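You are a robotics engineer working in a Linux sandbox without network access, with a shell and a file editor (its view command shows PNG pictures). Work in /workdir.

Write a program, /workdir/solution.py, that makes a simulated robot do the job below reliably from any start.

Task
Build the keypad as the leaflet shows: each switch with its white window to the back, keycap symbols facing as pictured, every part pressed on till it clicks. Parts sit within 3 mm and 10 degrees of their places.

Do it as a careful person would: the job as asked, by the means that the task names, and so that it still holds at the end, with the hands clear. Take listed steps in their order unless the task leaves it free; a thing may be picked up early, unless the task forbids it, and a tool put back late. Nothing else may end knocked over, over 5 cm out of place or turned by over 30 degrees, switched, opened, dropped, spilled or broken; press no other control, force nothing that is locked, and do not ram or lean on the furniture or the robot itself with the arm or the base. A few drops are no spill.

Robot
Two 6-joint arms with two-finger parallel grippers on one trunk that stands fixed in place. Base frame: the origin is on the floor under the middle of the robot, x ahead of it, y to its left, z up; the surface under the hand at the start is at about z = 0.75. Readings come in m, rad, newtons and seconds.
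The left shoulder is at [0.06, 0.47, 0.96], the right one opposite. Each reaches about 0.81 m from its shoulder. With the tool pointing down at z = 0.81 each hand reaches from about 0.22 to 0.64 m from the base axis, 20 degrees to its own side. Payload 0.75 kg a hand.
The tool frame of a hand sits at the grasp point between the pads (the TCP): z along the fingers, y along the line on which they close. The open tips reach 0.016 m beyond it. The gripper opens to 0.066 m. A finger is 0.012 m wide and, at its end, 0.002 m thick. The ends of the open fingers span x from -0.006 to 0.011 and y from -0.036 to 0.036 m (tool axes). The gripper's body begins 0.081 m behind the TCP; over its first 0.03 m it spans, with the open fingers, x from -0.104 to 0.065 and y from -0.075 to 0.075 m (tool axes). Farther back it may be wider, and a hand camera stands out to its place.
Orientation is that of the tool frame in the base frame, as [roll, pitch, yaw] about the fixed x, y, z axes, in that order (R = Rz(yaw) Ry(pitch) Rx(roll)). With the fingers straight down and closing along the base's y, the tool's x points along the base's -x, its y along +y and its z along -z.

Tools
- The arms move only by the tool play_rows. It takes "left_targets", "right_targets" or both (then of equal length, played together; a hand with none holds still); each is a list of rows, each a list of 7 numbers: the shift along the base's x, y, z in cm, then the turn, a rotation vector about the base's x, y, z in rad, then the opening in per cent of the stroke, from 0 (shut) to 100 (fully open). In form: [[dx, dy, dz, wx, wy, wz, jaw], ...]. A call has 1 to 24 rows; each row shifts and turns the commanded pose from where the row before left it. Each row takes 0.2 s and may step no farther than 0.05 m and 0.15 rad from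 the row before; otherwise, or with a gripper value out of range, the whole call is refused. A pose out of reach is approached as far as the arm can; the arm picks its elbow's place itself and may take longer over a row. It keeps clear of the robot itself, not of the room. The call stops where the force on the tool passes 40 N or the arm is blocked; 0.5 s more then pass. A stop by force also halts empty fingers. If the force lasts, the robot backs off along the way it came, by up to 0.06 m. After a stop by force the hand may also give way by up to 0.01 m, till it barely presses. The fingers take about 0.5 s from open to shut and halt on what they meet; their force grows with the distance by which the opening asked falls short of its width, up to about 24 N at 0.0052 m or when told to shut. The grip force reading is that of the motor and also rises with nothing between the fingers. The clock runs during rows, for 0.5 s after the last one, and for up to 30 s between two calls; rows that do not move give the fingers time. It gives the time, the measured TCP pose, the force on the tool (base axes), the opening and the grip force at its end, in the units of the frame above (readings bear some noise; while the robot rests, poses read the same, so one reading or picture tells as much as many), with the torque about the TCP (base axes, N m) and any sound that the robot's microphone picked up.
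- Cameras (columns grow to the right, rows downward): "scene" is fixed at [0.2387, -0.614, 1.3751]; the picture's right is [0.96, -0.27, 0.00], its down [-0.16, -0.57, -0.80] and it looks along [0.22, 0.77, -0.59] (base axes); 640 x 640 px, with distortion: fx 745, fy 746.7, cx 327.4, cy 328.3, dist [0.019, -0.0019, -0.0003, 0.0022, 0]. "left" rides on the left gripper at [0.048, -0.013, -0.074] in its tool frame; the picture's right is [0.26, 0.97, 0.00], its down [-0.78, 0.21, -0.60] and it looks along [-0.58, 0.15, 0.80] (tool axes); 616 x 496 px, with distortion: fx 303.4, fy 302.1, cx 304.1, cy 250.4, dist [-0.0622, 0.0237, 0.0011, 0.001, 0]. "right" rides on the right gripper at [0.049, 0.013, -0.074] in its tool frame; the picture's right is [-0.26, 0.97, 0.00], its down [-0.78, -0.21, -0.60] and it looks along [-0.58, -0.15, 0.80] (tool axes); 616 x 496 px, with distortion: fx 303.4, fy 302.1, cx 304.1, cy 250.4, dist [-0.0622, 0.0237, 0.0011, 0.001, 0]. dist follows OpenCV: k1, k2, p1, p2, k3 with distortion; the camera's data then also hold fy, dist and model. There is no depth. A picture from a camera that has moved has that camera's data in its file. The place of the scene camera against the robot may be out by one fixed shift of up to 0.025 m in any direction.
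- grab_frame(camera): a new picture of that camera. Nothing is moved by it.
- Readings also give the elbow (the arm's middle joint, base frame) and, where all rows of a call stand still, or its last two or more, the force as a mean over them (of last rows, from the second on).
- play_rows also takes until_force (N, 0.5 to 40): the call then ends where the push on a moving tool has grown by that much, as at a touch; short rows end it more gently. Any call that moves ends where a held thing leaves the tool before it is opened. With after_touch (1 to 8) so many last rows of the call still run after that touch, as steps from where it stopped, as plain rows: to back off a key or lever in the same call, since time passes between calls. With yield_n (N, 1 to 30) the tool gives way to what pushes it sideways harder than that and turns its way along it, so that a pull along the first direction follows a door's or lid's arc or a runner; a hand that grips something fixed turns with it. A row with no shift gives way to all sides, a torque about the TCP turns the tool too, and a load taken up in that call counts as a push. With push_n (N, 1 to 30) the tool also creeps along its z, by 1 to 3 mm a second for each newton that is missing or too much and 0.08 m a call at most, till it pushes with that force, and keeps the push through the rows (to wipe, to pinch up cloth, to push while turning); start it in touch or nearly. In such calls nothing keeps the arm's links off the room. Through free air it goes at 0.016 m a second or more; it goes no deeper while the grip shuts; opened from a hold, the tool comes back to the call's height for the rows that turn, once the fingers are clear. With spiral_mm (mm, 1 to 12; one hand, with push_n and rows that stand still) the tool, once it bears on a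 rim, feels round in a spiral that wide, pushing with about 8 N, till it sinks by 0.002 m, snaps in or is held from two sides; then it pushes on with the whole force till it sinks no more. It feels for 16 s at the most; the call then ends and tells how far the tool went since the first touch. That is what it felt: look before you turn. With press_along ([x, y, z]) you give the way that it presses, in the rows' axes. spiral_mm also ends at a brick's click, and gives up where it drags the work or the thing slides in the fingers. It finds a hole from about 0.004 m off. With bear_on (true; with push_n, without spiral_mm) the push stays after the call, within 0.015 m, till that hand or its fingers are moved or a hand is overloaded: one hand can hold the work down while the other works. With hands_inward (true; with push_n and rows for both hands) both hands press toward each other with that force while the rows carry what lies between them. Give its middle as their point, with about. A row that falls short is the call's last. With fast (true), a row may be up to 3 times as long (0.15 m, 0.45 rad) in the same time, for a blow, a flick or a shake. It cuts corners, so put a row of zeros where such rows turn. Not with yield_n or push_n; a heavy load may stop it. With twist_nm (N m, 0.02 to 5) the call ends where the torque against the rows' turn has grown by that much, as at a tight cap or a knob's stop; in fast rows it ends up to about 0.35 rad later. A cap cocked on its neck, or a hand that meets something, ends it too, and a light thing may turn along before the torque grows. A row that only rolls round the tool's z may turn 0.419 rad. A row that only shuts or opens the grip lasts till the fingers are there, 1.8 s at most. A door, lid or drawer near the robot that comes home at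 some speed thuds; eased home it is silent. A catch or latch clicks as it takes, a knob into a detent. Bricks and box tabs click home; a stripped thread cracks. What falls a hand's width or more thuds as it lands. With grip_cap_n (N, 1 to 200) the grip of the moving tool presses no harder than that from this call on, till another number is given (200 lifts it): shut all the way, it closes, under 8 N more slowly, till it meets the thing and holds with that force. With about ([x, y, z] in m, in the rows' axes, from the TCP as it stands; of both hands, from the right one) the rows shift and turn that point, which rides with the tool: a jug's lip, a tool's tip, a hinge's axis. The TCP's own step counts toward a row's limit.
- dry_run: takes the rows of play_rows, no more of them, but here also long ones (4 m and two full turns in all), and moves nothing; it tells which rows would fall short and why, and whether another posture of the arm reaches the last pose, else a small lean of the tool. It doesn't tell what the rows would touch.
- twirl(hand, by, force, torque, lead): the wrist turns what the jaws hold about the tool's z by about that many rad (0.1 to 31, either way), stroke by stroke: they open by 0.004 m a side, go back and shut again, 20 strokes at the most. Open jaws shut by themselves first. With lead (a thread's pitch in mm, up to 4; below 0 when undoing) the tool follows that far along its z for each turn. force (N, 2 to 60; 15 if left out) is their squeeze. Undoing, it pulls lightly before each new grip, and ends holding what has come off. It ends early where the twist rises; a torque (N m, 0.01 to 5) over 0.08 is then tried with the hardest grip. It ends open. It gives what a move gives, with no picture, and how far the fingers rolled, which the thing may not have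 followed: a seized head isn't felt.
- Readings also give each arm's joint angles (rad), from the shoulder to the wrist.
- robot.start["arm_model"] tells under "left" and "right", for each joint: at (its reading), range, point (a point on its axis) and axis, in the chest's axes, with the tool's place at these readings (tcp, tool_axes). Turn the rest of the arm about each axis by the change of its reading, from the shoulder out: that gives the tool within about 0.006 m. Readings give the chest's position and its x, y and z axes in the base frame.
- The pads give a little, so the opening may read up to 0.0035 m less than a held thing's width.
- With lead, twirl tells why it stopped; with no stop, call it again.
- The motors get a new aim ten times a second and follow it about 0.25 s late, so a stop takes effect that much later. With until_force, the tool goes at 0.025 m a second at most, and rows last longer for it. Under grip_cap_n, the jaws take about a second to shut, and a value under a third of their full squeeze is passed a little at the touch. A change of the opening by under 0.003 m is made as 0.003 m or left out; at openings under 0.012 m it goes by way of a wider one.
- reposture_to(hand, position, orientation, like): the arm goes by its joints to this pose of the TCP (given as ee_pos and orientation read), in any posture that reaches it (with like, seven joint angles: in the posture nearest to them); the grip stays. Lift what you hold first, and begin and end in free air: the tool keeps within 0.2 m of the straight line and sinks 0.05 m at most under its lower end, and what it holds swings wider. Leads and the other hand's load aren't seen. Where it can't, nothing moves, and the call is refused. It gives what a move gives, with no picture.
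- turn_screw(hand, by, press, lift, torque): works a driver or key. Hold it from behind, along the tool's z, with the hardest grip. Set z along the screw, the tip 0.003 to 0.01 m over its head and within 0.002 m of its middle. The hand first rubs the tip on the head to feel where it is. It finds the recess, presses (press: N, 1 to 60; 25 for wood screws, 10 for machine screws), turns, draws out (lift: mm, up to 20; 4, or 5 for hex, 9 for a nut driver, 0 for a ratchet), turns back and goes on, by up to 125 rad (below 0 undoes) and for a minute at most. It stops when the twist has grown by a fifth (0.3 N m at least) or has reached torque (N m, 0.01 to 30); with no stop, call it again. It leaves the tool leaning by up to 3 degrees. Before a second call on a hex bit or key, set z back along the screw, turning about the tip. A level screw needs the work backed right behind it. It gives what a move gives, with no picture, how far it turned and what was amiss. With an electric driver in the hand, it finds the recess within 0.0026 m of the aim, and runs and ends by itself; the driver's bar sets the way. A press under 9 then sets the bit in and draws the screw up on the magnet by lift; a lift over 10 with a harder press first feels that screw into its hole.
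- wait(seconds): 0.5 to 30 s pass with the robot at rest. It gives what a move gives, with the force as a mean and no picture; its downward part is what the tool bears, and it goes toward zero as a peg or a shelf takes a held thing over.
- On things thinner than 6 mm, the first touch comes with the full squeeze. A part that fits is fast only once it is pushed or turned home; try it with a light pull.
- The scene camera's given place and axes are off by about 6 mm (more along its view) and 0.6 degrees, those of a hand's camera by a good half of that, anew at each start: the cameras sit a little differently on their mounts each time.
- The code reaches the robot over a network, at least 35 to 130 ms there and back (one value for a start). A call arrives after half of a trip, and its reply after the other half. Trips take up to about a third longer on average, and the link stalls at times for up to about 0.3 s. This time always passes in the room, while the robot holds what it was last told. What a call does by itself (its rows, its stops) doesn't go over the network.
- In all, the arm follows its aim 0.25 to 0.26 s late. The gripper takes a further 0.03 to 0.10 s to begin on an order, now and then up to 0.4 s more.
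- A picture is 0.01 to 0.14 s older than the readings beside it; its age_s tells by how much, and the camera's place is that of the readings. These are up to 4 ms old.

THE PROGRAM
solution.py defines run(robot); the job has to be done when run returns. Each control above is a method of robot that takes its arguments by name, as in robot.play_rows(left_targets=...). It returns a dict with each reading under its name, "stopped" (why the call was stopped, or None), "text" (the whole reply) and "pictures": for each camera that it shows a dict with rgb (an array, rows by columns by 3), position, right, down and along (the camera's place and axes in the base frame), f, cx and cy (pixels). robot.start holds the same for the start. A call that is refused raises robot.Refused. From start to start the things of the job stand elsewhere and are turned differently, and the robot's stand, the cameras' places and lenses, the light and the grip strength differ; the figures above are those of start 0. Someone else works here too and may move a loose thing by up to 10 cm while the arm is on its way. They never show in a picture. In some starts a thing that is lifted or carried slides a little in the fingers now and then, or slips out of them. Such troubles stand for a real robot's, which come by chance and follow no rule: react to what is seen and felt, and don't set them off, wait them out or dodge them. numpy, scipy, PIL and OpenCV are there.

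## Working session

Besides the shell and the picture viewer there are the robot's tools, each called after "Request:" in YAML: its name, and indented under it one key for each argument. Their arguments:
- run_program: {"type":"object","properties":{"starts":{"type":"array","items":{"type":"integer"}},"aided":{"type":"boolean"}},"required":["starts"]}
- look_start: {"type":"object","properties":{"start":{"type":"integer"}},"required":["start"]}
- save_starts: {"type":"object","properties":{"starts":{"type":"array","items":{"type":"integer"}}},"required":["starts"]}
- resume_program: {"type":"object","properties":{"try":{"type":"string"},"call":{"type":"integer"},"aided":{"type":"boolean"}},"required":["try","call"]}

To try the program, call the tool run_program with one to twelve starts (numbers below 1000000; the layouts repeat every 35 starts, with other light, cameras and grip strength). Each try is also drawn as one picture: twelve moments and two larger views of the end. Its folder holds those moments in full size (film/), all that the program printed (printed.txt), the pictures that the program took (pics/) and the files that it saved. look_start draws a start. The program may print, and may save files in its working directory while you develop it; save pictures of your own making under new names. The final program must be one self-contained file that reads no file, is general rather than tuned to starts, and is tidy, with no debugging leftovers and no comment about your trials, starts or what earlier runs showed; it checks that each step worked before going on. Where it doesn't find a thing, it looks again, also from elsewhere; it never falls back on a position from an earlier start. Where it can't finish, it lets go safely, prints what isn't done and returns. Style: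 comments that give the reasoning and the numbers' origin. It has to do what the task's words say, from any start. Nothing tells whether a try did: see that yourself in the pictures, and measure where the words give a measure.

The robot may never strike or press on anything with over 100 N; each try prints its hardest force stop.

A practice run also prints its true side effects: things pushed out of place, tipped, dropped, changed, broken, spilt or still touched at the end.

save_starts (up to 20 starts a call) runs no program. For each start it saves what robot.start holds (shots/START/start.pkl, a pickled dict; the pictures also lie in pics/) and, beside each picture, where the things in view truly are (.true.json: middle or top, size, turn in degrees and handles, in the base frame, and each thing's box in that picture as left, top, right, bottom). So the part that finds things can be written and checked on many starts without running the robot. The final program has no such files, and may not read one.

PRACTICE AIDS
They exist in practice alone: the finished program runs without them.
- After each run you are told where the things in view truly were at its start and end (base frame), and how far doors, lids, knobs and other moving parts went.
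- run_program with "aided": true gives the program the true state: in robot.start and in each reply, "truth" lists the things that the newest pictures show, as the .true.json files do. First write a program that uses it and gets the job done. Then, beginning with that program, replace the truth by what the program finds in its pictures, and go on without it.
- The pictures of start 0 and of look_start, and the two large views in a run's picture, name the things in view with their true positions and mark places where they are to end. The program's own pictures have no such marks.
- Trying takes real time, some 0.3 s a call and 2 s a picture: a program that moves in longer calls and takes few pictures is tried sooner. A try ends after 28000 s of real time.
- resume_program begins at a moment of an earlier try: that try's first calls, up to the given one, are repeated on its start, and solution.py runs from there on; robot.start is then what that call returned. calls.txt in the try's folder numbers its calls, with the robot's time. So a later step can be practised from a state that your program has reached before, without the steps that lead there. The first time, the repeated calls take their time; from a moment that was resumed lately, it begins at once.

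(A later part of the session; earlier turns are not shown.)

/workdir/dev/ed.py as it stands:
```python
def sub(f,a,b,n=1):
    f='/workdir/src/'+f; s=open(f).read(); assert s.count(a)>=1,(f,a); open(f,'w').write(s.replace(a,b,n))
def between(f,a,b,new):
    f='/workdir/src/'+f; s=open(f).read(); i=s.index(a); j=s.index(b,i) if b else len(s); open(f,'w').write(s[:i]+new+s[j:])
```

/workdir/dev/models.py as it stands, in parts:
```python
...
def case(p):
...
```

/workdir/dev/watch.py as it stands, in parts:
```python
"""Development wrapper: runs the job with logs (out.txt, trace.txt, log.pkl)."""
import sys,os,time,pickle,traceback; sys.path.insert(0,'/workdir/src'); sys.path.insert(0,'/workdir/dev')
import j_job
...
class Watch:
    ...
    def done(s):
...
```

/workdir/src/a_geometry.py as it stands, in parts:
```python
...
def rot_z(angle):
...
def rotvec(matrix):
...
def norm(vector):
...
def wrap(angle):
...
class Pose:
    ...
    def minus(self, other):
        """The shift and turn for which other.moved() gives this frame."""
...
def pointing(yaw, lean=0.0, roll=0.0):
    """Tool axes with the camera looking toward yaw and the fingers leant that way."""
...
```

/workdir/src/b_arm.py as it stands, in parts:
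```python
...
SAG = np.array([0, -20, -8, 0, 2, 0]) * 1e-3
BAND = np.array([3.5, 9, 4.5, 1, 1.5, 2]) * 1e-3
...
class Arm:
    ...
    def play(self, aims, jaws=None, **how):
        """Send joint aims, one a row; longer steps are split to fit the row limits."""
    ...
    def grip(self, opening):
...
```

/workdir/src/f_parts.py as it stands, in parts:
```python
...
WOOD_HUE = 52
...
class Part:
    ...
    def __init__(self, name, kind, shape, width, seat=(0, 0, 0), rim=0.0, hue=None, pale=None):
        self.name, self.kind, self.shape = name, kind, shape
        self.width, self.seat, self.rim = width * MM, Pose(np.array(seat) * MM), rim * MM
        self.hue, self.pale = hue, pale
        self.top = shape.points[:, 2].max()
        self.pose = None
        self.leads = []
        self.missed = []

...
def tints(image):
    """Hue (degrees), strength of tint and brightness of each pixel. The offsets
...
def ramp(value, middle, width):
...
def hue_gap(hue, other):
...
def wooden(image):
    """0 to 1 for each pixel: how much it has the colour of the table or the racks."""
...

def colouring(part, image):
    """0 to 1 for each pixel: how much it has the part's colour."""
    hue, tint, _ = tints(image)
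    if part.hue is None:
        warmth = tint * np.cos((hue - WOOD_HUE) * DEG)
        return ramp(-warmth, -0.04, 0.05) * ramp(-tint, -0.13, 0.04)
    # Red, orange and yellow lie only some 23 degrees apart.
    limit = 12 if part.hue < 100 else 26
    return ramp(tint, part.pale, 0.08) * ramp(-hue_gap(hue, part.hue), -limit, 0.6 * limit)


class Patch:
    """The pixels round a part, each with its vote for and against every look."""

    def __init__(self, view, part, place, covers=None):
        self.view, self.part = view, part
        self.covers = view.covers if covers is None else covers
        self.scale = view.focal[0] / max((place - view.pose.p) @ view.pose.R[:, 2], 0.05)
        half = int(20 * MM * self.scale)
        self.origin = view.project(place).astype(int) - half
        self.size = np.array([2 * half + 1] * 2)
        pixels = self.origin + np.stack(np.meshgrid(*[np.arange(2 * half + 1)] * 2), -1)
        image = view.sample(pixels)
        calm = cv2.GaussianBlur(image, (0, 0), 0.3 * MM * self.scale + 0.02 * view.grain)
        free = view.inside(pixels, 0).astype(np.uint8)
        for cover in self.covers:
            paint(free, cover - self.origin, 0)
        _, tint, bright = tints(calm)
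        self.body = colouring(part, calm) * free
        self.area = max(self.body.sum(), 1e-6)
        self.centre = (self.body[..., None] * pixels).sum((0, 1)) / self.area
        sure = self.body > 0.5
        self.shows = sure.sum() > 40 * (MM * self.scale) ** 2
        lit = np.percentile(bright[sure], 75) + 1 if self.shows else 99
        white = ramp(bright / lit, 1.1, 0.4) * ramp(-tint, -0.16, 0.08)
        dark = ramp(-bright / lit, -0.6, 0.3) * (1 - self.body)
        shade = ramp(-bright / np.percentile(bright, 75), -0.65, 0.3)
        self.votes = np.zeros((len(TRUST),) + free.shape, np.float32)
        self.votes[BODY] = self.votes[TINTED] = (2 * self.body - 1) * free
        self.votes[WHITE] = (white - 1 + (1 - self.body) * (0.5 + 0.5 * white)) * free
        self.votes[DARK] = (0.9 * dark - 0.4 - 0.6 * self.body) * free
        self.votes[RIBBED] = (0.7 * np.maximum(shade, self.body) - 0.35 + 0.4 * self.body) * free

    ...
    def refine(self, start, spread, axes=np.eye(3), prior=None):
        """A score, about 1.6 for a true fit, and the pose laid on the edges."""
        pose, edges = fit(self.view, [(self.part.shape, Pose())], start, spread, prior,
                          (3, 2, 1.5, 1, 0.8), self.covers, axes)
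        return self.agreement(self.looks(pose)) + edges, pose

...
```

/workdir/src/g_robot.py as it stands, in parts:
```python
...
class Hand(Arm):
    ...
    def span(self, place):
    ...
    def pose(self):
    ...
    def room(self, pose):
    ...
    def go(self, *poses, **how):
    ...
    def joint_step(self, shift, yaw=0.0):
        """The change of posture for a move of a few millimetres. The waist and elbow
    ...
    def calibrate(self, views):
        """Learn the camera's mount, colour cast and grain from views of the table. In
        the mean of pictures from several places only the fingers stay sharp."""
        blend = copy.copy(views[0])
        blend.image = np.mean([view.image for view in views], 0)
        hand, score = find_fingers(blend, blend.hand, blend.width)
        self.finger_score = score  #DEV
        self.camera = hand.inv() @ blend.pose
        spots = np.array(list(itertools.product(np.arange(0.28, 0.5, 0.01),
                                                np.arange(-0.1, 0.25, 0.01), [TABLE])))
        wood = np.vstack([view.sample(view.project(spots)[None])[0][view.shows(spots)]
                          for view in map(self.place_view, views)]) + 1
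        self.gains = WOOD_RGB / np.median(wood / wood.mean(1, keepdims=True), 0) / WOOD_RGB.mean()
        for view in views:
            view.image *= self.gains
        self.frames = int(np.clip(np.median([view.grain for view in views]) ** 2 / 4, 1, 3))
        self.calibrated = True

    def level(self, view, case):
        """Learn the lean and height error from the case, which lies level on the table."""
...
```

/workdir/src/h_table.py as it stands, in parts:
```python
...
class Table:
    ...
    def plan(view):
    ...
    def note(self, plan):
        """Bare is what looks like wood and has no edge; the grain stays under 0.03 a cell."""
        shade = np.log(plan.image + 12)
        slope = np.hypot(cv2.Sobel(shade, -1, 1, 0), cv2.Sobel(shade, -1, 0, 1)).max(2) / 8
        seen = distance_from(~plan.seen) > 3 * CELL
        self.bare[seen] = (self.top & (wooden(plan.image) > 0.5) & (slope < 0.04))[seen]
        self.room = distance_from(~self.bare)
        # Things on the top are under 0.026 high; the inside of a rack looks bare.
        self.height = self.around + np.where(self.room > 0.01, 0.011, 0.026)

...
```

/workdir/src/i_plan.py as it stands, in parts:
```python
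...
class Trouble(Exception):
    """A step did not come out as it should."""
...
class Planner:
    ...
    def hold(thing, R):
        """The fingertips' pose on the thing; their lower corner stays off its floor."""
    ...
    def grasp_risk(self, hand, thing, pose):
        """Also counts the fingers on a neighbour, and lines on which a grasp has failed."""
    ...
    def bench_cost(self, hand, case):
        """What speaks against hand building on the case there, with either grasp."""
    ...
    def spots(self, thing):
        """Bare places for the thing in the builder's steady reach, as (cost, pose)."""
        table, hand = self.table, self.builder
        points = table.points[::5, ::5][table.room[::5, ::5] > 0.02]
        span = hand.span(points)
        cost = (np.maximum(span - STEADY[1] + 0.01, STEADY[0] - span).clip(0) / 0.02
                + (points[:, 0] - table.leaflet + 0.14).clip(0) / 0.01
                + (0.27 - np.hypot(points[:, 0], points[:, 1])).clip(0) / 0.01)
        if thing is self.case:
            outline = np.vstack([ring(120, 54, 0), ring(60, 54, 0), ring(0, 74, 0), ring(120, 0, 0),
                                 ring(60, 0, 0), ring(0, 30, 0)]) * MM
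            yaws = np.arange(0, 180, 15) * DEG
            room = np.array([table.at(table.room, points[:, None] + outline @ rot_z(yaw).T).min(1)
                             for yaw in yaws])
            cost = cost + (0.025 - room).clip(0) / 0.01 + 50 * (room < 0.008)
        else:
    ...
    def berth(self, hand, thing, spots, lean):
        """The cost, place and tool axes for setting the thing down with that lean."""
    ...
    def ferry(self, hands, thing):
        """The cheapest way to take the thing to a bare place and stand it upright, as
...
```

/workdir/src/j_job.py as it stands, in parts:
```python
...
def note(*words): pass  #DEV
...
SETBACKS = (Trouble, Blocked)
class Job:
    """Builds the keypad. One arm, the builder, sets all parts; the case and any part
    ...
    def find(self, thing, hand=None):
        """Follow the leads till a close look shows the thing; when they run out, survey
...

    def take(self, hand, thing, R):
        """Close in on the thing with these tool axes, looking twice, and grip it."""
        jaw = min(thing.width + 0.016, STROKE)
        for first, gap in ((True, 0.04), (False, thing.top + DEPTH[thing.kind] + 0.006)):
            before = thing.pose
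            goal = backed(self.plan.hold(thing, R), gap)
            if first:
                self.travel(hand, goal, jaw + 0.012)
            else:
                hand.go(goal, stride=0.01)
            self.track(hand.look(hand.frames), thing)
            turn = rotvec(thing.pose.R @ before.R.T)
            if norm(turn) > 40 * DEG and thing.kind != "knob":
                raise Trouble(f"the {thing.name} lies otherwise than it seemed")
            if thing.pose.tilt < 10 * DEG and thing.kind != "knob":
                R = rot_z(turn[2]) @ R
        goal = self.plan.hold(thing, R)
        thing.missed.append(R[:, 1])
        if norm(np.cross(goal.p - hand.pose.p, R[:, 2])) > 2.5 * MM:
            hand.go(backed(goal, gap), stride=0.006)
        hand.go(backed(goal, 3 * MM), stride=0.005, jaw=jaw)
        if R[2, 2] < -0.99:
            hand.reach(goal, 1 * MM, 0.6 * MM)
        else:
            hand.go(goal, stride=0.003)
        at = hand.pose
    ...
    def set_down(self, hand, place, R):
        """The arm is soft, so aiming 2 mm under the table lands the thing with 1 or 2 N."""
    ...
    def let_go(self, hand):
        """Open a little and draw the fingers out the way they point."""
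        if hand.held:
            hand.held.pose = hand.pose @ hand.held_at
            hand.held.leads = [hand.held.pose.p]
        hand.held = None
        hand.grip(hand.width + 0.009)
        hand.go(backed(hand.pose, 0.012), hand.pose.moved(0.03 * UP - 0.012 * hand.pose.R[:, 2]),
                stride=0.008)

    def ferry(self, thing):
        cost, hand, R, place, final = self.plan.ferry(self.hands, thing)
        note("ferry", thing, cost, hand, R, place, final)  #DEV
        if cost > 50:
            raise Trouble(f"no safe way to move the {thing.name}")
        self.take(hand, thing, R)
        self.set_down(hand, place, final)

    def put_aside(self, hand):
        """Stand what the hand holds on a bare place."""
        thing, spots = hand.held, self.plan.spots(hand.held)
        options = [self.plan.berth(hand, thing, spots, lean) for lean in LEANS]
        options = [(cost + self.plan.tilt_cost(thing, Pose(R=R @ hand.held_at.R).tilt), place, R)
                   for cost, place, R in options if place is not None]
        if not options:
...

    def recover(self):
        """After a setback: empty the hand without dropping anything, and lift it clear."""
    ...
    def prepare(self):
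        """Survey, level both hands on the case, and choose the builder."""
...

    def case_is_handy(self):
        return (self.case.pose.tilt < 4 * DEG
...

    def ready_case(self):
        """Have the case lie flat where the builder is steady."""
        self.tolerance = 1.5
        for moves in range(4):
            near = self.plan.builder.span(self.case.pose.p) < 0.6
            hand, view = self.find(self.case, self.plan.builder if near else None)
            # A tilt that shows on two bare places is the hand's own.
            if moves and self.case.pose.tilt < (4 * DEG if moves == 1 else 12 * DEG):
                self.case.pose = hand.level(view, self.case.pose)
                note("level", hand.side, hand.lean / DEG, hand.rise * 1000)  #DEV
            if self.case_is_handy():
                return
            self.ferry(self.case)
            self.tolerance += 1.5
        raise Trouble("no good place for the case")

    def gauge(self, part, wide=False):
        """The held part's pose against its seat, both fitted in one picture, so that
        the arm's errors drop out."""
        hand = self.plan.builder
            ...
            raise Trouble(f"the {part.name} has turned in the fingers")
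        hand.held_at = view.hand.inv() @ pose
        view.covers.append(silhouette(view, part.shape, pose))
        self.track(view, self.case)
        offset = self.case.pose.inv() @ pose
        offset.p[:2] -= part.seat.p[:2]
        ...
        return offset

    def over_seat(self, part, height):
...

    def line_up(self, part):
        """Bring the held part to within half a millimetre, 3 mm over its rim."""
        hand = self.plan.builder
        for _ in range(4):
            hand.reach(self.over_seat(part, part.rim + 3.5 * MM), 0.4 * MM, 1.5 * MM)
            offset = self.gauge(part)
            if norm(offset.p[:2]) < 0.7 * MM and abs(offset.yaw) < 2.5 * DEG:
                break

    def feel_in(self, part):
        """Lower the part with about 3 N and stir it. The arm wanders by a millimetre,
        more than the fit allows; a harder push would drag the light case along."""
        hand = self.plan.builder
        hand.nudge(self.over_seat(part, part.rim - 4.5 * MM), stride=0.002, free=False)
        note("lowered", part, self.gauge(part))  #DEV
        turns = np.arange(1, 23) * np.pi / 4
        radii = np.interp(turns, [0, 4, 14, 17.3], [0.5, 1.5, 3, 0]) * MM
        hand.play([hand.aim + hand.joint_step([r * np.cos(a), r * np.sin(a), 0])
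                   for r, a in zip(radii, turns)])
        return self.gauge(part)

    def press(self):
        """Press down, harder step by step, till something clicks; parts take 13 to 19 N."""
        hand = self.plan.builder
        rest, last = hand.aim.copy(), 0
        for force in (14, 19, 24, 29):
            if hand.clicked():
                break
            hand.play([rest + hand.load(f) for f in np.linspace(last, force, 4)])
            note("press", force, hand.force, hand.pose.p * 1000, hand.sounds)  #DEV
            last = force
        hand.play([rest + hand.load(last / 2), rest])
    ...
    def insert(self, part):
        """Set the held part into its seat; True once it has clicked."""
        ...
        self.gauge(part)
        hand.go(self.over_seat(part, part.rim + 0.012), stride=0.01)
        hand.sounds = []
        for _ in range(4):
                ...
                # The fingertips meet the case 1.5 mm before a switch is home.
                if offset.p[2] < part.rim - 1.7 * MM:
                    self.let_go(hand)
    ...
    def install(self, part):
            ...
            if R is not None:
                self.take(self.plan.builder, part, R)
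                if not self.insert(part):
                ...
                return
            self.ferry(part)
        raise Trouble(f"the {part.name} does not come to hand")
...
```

View /tmp/m.png

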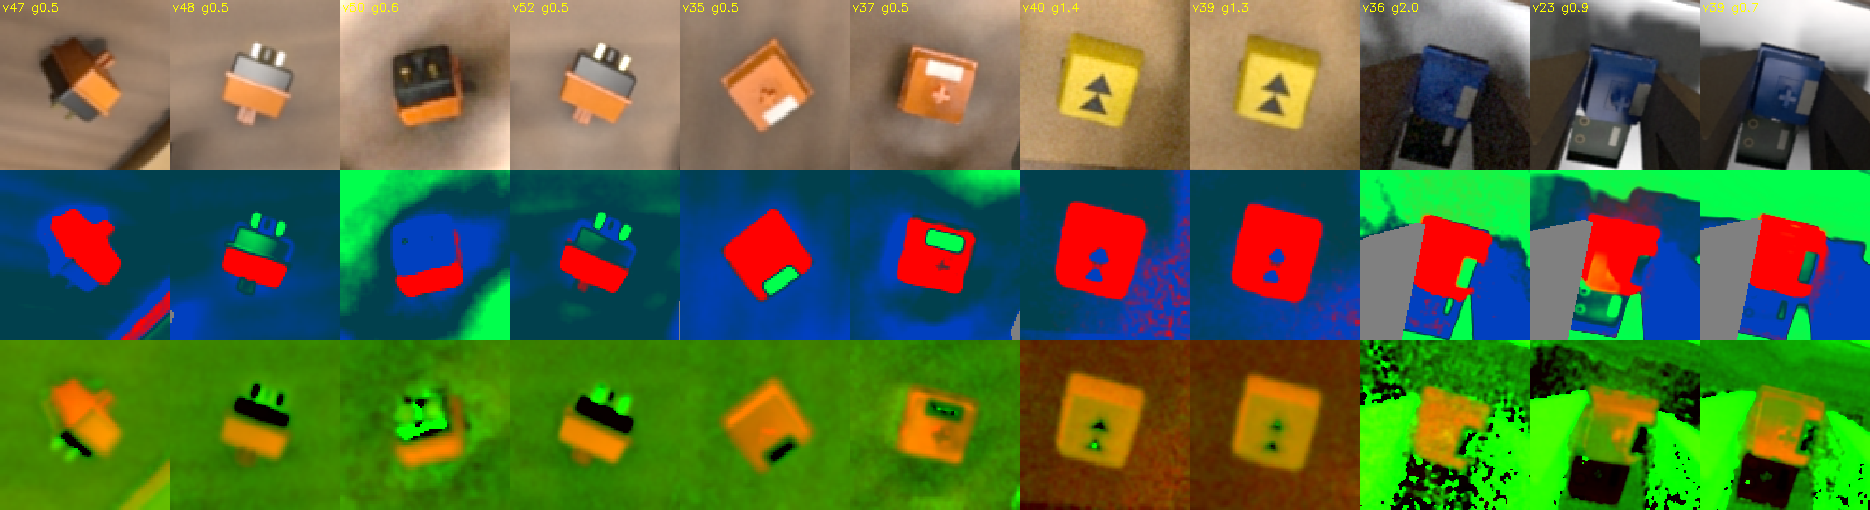

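```bash
cd /workdir && python - <<'E'
import sys; sys.path.insert(0,'/workdir/dev')
from ed import *
between('f_parts.py','def colouring(','class Patch','''def colourless(hue, tint):
    warmth = tint * np.cos((hue - WOOD_HUE) * DEG)
    return ramp(-warmth, -0.04, 0.05) * ramp(-tint, -0.13, 0.04)


def colouring(part, image):
    """0 to 1 for each pixel: how much it has the part's colour."""
    hue, tint, _ = tints(image)
    if part.hue is None:
        return colourless(hue, tint)
    # Red, orange and yellow lie only some 23 degrees apart.
    limit = 12 if part.hue < 100 else 26
    return ramp(tint, part.pale, 0.08) * ramp(-hue_gap(hue, part.hue), -limit, 0.6 * limit)


def central_blob(mask, scale):
    """The mask's pieces round its middle, without specks and streaks; scale is in pixels a metre."""
    solid = cv2.GaussianBlur(mask.astype(np.float32), (0, 0), 0.8 * MM * scale) > 0.6
    count, labels, stats, centres = cv2.connectedComponentsWithStats(solid.astype(np.uint8))
    if count == 1:
        return solid
    gaps = np.linalg.norm(centres - len(mask) / 2, axis=1) / scale
    main = 1 + np.argmax((stats[:, cv2.CC_STAT_AREA] * np.exp(-(gaps / 0.012) ** 2))[1:])
    own = np.linalg.norm(centres - centres[main], axis=1) / scale < 0.011
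    own[0] = False
    return cv2.GaussianBlur(own[labels].astype(np.float32), (0, 0), 1.2 * MM * scale) > 0.04


''')
between('f_parts.py','''        _, tint, bright = tints(calm)
        self.body''','''        self.votes = np.zeros''','''        hue, tint, bright = tints(calm)
        self.body = colouring(part, calm) * free
        self.body *= central_blob(self.body, self.scale)
        self.area = max(self.body.sum(), 1e-6)
        self.centre = (self.body[..., None] * pixels).sum((0, 1)) / self.area
        sure = self.body > 0.5
        self.shows = sure.sum() > 30 * (MM * self.scale) ** 2
        lit = np.percentile(bright[sure], 75) + 1 if self.shows else 99
        white = ramp(bright / lit, 1.1, 0.4) * ramp(-tint, -0.16, 0.08)
        # Black plastic may glare, but stays without colour.
        dark = np.maximum(ramp(-bright / lit, -0.6, 0.3), colourless(hue, tint)) * (1 - self.body)
        shade = ramp(-bright / np.percentile(bright, 75), -0.65, 0.3)
''')
sub('f_parts.py','''                          (3, 2, 1.5, 1, 0.8), self.covers, axes)''','''                          (max(3, 1.4 * MM * self.scale), 2.2, 1.5, 1, 0.8), self.covers, axes)''')
sub('g_robot.py','''        self.frames = int(np.clip(np.median([view.grain for view in views]) ** 2 / 4, 1, 3))''','''        self.frames = int(np.clip(np.median([view.grain for view in views]) / 0.55, 1, 3))''')
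sub('h_table.py','''        self.bare[seen] = (self.top & (wooden(plan.image) > 0.5) & (slope < 0.04))[seen]''','''        marked = ((wooden(plan.image) < 0.5) | (slope > 0.04)).astype(np.float32)
        self.bare[seen] = (self.top & (cv2.GaussianBlur(marked, (0, 0), 2) < 0.45))[seen]''')
sub('h_table.py','''"""Bare is what looks like wood and has no edge; the grain stays under 0.03 a cell."""''','''"""Bare is what looks like wood and has no edge but the thin streaks of its grain."""''')
sub('i_plan.py','(0.27 - np.hypot(','(0.245 - np.hypot(')
between('j_job.py','''            turn = rotvec(thing.pose.R''','''        goal = self.plan.hold(thing, R)
        thing.missed''','''            if norm(thing.pose.R[:, 2] - before.R[:, 2]) > 0.5:
                raise Trouble(f"the {thing.name} lies otherwise than it seemed")
            if thing.pose.tilt < 10 * DEG and thing.kind != "knob":
                turn = wrap(thing.pose.yaw - before.yaw)
                if final and abs(turn) > 45 * DEG:
                    raise Trouble(f"the {thing.name} faces otherwise than it seemed")
                R = rot_z(wrap(4 * turn) / 4) @ R
''')
sub('j_job.py','def take(self, hand, thing, R):','def take(self, hand, thing, R, final=False):')
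sub('j_job.py','self.take(self.plan.builder, part, R)','self.take(self.plan.builder, part, R, final=True)')
sub('j_job.py','''        hand.held = None
        hand.grip(''','''        hand.held = None
        hand.aim = hand.q + SAG
        hand.grip(''')
sub('j_job.py','''"""Open a little and draw the fingers out the way they point."""''','''"""Take the load off, open a little and draw the fingers out the way they point."""''')
between('j_job.py','    def ferry(self, thing):','    def put_aside','''    def ferry(self, thing, cost, hand, R, place, final):
        note("ferry", thing, cost, hand, R, place, final)  #DEV
        if cost > 50:
            raise Trouble(f"no safe way to move the {thing.name}")
        self.take(hand, thing, R)
        self.set_down(hand, place, final)

''')
sub('j_job.py','            self.ferry(part)','            self.ferry(part, *self.plan.ferry(self.hands, part))')
between('j_job.py','    def case_is_handy','    def gauge','''    def ready_case(self):
        """Have the case lie flat where the builder is steady, as far as there is room."""
        builder = self.plan.builder
        for moves in range(4):
            hand, view = self.find(self.case, builder if builder.span(self.case.pose.p) < 0.6 else None)
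            # A tilt that shows on two bare places in turn is the hand's own.
            if moves and self.case.pose.tilt < (4 * DEG if moves == 1 else 12 * DEG):
                self.case.pose = hand.level(view, self.case.pose)
                note("level", hand.side, hand.lean / DEG, hand.rise * 1000)  #DEV
            here = self.plan.bench_cost(builder, self.case.pose) + 20 * (self.case.pose.tilt > 4 * DEG)
            if here < 1.5:
                return
            move = self.plan.ferry(self.hands, self.case)
            if here < min(move[0] + 1, 15):
                return
            self.ferry(self.case, *move)
        raise Trouble("no good place for the case")

''')
between('j_job.py','    def line_up','    def press(self)','''    def line_up(self, part):
        """Bring the held part square over its seat, 5 mm above the rim."""
        hand = self.plan.builder
        for _ in range(4):
            hand.go(self.over_seat(part, part.rim + 5 * MM), stride=0.008)
            offset = self.gauge(part)
            if norm(offset.p[:2]) < 4 * MM and offset.tilt < 2.5 * DEG:
                return

    def feel_in(self, part):
        """Land the part with 2 or 3 N and stir it till it sinks. The arm wanders by a
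        millimetre, more than the fit allows, and a harder push would drag the case."""
        hand = self.plan.builder
        rim = self.over_seat(part, part.rim)
        miss = rim.minus(hand.pose)
        hover = hand.q + hand.joint_step(miss[:3], miss[5]) + SAG
        dip = np.eye(6)[1] * (BAND[1] + 3.5 * MM / hand.span(rim.p))
        rest = hover + dip
        hand.play([hover + dip / 2, rest, rest])
        for radius in (3, 4, 5, 4, 0):
            miss = rim.p - hand.pose.p
            note("landed", -self.case.pose.R.T @ miss * 1000, hand.force)  #DEV
            if miss[2] > part.sink or not radius:
                break
            rest = rest + hand.joint_step([miss[0] / 2, miss[1] / 2, 0])
            sizes = np.interp(range(12), [-1, 1, 8, 11], [0, radius * MM, radius * MM, 0])
            hand.play([rest + hand.joint_step(rot_z(k * np.pi / 3)[:, 0] * size)
                       for k, size in enumerate(sizes)])
        return self.gauge(part)

''')
sub('j_job.py','''        hand.go(self.over_seat(part, part.rim + 0.012), stride=0.01)
''','')
sub('j_job.py','offset.p[2] < part.rim - 1.7 * MM','offset.p[2] < part.rim - 1 * MM')
sub('j_job.py','''        hand.held_at = view.hand.inv() @ pose
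''','''        hand.held_at = view.hand.inv() @ pose
        if part.kind == "switch" and hand.held_at.p[2] < -4.3 * MM:
            raise Trouble(f"the {part.name} has slid up between the fingers")
''')
sub('f_parts.py','''        self.pose = None
''','''        self.sink = {"switch": 0.6, "cap": 0.9, "knob": 1.5, "case": 0}[kind] * MM
        self.pose = None
''')
E
cat > solution.py <<'E'
import sys,os; sys.path.insert(0,'/workdir/dev')
import watch,j_job
from j_job import *
def build(s):
    s.prepare(); s.plan.builder=h=s.hands[0]; part=s.parts[0]
    def state():
        t=W.T[part.name]; return f"T{t['tilt']} {np.array(t['centre'])*1000}"
    for k,lean in enumerate([0,0,-15,15,27,35,42,0,35,42,-15,27,35,35]):
      try:
        s.find(part,h); print('   now',state(),'seen T%.0f'%(part.pose.tilt/DEG),file=RES,flush=True)
        if part.pose.tilt>10*DEG:
            m=s.plan.ferry(s.hands,part); print('right',m[3]*1000,end=' ',file=RES); s.ferry(part,*m); continue
        R=min((pointing(part.pose.yaw+t*np.pi/2,lean*DEG) for t in range(4)),key=lambda R:s.plan.grasp_risk(h,part,s.plan.hold(part,R)))
        c,place,final=s.plan.berth(h,part,s.plan.spots(part),lean*DEG)
        print('lean',lean,place*1000,end=' ',file=RES); s.ferry(part,c,h,R,place,final)
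      except SETBACKS as e: print(e,file=RES); s.recover()
Job.build=build
def run(robot):
    global RES,W; RES=open('res.txt','w'); W=watch.Watch(robot)
    try: j_job.run(robot)
    finally: W.done()
E
```

```text
(no output)
```

Request:
run_program:
  starts: [51,56]
  aided: true

```text
start 51: the program ran to its end; ended at 361 s after 231 calls; force stops 0; side effects: none; picture: runs/026_start51/film.png
truly, at the start (base frame, m): keypad case middle [0.459, 0.14, 0.767], turned -90.0 degrees; blue key switch middle [0.524, 0.063, 0.759], turned 76.0 degrees; orange key switch middle [0.295, 0.028, 0.759], turned 25.0 degrees; purple key switch middle [0.542, 0.363, 0.759], turned -170.0 degrees; yellow keycap middle [0.353, 0.064, 0.755], turned -125.0 degrees; green keycap middle [0.293, 0.204, 0.755], turned -118.0 degrees; red keycap middle [0.381, 0.206, 0.755], turned 52.0 degrees; volume knob middle [0.327, 0.134, 0.758], turned 12.0 degrees; keycap rack middle [0.449, -0.02, 0.755], turned -90.0 degrees; switch rack middle [0.449, 0.3, 0.755], turned -90.0 degrees; fuse cap middle [0.457, -0.255, 0.78], turned -90.0 degrees; red patch lead middle [0.385, 0.597, 0.754]; preamp valve middle [0.527, -0.255, 0.789], turned -90.0 degrees; power valve middle [0.599, -0.203, 0.8], turned -90.0 degrees; yellow power lead middle [0.283, 0.597, 0.752]; valve rack middle [0.527, -0.255, 0.76], turned -90.0 degrees
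truly, at the end (base frame, m): keypad case middle [0.459, 0.14, 0.767], turned -90.0 degrees; blue key switch middle [0.449, 0.439, 0.759], turned 60.0 degrees; orange key switch middle [0.295, 0.028, 0.759], turned 25.0 degrees; purple key switch middle [0.542, 0.363, 0.759], turned -170.0 degrees; yellow keycap middle [0.353, 0.064, 0.755], turned -125.0 degrees; green keycap middle [0.293, 0.204, 0.755], turned -118.0 degrees; red keycap middle [0.381, 0.206, 0.755], turned 52.0 degrees; volume knob middle [0.327, 0.134, 0.758], turned 12.0 degrees; yellow power lead middle [0.283, 0.597, 0.752]; red patch lead middle [0.385, 0.597, 0.754]; amplifier chassis middle [0.517, -0.54, 0.815], turned -90.0 degrees; jack plug middle [0.355, 0.689, 0.757], turned 0.0 degrees; jack plug middle [0.415, 0.689, 0.757], turned 0.0 degrees; pilot lamp lens middle [0.457, -0.307, 0.778], turned -90.0 degrees; switch rack middle [0.449, 0.3, 0.755], turned -90.0 degrees; fuse cap middle [0.457, -0.255, 0.78], turned -90.0 degrees
While recovering: out of reach
While recovering: out of reach
While recovering: out of reach
Not done: blue switch, orange switch, purple switch, yellow cap, green cap, red cap, knob

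start 56: the program ran to its end; ended at 457 s after 291 calls; force stops 5, the hardest at 48 N; side effects: none; picture: runs/026_start56/film.png
truly, at the start (base frame, m): keypad case middle [0.405, 0.078, 0.767], turned 128.0 degrees; blue key switch middle [0.411, 0.195, 0.758], turned 167.0 degrees; orange key switch middle [0.505, 0.088, 0.759], turned 53.0 degrees; purple key switch middle [0.469, 0.18, 0.759], turned 30.0 degrees; yellow keycap middle [0.441, -0.074, 0.764], turned 114.0 degrees; green keycap middle [0.596, 0.097, 0.755], turned -177.0 degrees; red keycap middle [0.539, -0.059, 0.764], turned -170.0 degrees; volume knob middle [0.31, -0.008, 0.758], turned -13.0 degrees; keycap rack middle [0.499, -0.059, 0.755], turned -90.0 degrees; switch rack middle [0.443, 0.276, 0.755], turned -91.0 degrees; fuse middle [0.507, -0.253, 0.77], turned -90.0 degrees; fuse cap middle [0.507, -0.305, 0.78], turned -90.0 degrees; preamp valve middle [0.577, -0.253, 0.789], turned -90.0 degrees; preamp valve middle [0.577, -0.305, 0.789], turned -90.0 degrees; pilot lamp lens middle [0.507, -0.357, 0.778], turned -90.0 degrees; valve rack middle [0.577, -0.305, 0.76], turned -90.0 degrees
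truly, at the end (base frame, m): keypad case middle [0.405, 0.078, 0.767], turned 128.0 degrees; blue key switch middle [0.502, 0.389, 0.758], turned -1.0 degrees; orange key switch middle [0.505, 0.088, 0.759], turned 53.0 degrees; purple key switch middle [0.469, 0.18, 0.759], turned 30.0 degrees; yellow keycap middle [0.441, -0.074, 0.764], turned 114.0 degrees; green keycap middle [0.596, 0.097, 0.755], turned -177.0 degrees; red keycap middle [0.539, -0.059, 0.764], turned -170.0 degrees; volume knob middle [0.31, -0.008, 0.758], turned -13.0 degrees; yellow power lead middle [0.333, 0.547, 0.752]; pilot lamp lens middle [0.507, -0.357, 0.778], turned -90.0 degrees; amplifier chassis middle [0.567, -0.59, 0.815], turned -90.0 degrees; fuse cap middle [0.507, -0.305, 0.78], turned -90.0 degrees; switch rack middle [0.443, 0.276, 0.755], turned -91.0 degrees; preamp valve middle [0.577, -0.357, 0.789], turned -90.0 degrees; pedalboard middle [0.57, 0.72, 0.797], turned -90.0 degrees; fuse middle [0.507, -0.253, 0.77], turned -90.0 degrees
While recovering: stopped in row 5 (left hand): the force on the tool passed its limit at 47 N (the readings are from after the stop); the commanded pose is now the measured one
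While recovering: stopped in row 5 (left hand): the force on the tool passed its limit at 45 N (the readings are from after the stop); the commanded pose is now the measured one
While recovering: stopped in row 5 (left hand): the force on the tool passed its limit at 48 N (the readings are from after the stop); the commanded pose is now the measured one
Not done: blue switch, orange switch, purple switch, yellow cap, green cap, red cap, knob
```

```bash
cd /workdir && ls && wc -l src/*.py && cat solution.py && cat runs/026_start51/res.txt runs/026_start56/res.txt
```

```text
dev
pics
runs
shots
solution.py
src
start0
   90 src/a_geometry.py
  149 src/b_arm.py
  119 src/c_shapes.py
  234 src/d_vision.py
   54 src/e_hand.py
  224 src/f_parts.py
  119 src/g_robot.py
  171 src/h_table.py
  209 src/i_plan.py
  418 src/j_job.py
 1787 total
import sys,os; sys.path.insert(0,'/workdir/dev')
import watch,j_job
from j_job import *
def build(s):
    s.prepare(); s.plan.builder=h=s.hands[0]; part=s.parts[0]
    def state():
        t=W.T[part.name]; return f"T{t['tilt']} {np.array(t['centre'])*1000}"
    for k,lean in enumerate([0,0,-15,15,27,35,42,0,35,42,-15,27,35,35]):
      try:
        s.find(part,h); print('   now',state(),'seen T%.0f'%(part.pose.tilt/DEG),file=RES,flush=True)
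        if part.pose.tilt>10*DEG:
            m=s.plan.ferry(s.hands,part); print('right',m[3]*1000,end=' ',file=RES); s.ferry(part,*m); continue
        R=min((pointing(part.pose.yaw+t*np.pi/2,lean*DEG) for t in range(4)),key=lambda R:s.plan.grasp_risk(h,part,s.plan.hold(part,R)))
        c,place,final=s.plan.berth(h,part,s.plan.spots(part),lean*DEG)
        print('lean',lean,place*1000,end=' ',file=RES); s.ferry(part,c,h,R,place,final)
      except SETBACKS as e: print(e,file=RES); s.recover()
Job.build=build
def run(robot):
    global RES,W; RES=open('res.txt','w'); W=watch.Watch(robot)
    try: j_job.run(robot)
    finally: W.done()
   now T0 [524.  63. 759.] seen T0
lean 0 [250. 140. 750.] out of reach
   now T0 [524.  63. 759.] seen T0
lean 0 [250. 140. 750.] out of reach
   now T0 [524.  63. 759.] seen T0
lean -15 [260. 130. 750.]    now T0 [258. 130. 759.] seen T1
lean 15 [440. 420. 750.]    now T0 [438. 420. 759.] seen T0
lean 27 [250.  70. 750.]    now T0 [253.  69. 759.] seen T1
lean 35 [250. -10. 750.]    now T0 [250. -11. 759.] seen T0
lean 42 [310.  90. 750.]    now T0 [312.  88. 759.] seen T1
lean 0 [250. -20. 750.]    now T0 [250. -22. 759.] seen T0
lean 35 [300.  80. 750.]    now T0 [298.  79. 759.] seen T1
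lean 42 [250. 170. 750.]    now T0 [250. 168. 759.] seen T1
lean -15 [410. 300. 750.]    now T0 [412. 299. 769.] seen T0
lean 27 [440. 440. 750.]    now T0 [438. 438. 759.] seen T0
lean 35 [440. 490. 750.]    now T0 [440. 494. 759.] seen T0
lean 35 [450. 440. 750.]    now T92 [411. 195. 758.] seen T92
right [490. 380. 750.]    now T33 [480. 362. 758.] seen T32
right [300. 110. 750.]    now T0 [308. 110. 759.] seen T0
lean -15 [320. 190. 750.]    now T0 [324. 197. 759.] seen T1
lean 15 [290.  40. 750.]    now T0 [290.  40. 759.] seen T1
lean 27 [420. 430. 750.]    now T25 [431. 430. 759.] seen T26
right [440. 490. 750.]    now T25 [456. 491. 759.] seen T41
right [310. 140. 750.] stopped in row 4 (left hand): the force on the tool passed its limit at 40 N (the readings are from after the stop); the commanded pose is now the measured one
   now T25 [456. 491. 759.] seen T30
right [440. 370. 750.]    now T0 [444. 363. 759.] seen T1
lean 35 [470. 430. 750.]    now T25 [465. 424. 759.] seen T32
right [310. 140. 750.]    now T0 [317. 140. 759.] seen T1
lean -15 [330. 210. 750.]    now T0 [332. 214. 759.] seen T0
lean 27 [420. 180. 750.]    now T33 [429. 177. 758.] seen T36
right [470. 490. 750.] stopped in row 5 (left hand): the force on the tool passed its limit at 43 N (the readings are from after the stop); the commanded pose is now the measured one
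   now T106 [486. 147. 757.] seen T104
right [490. 390. 750.] 
```

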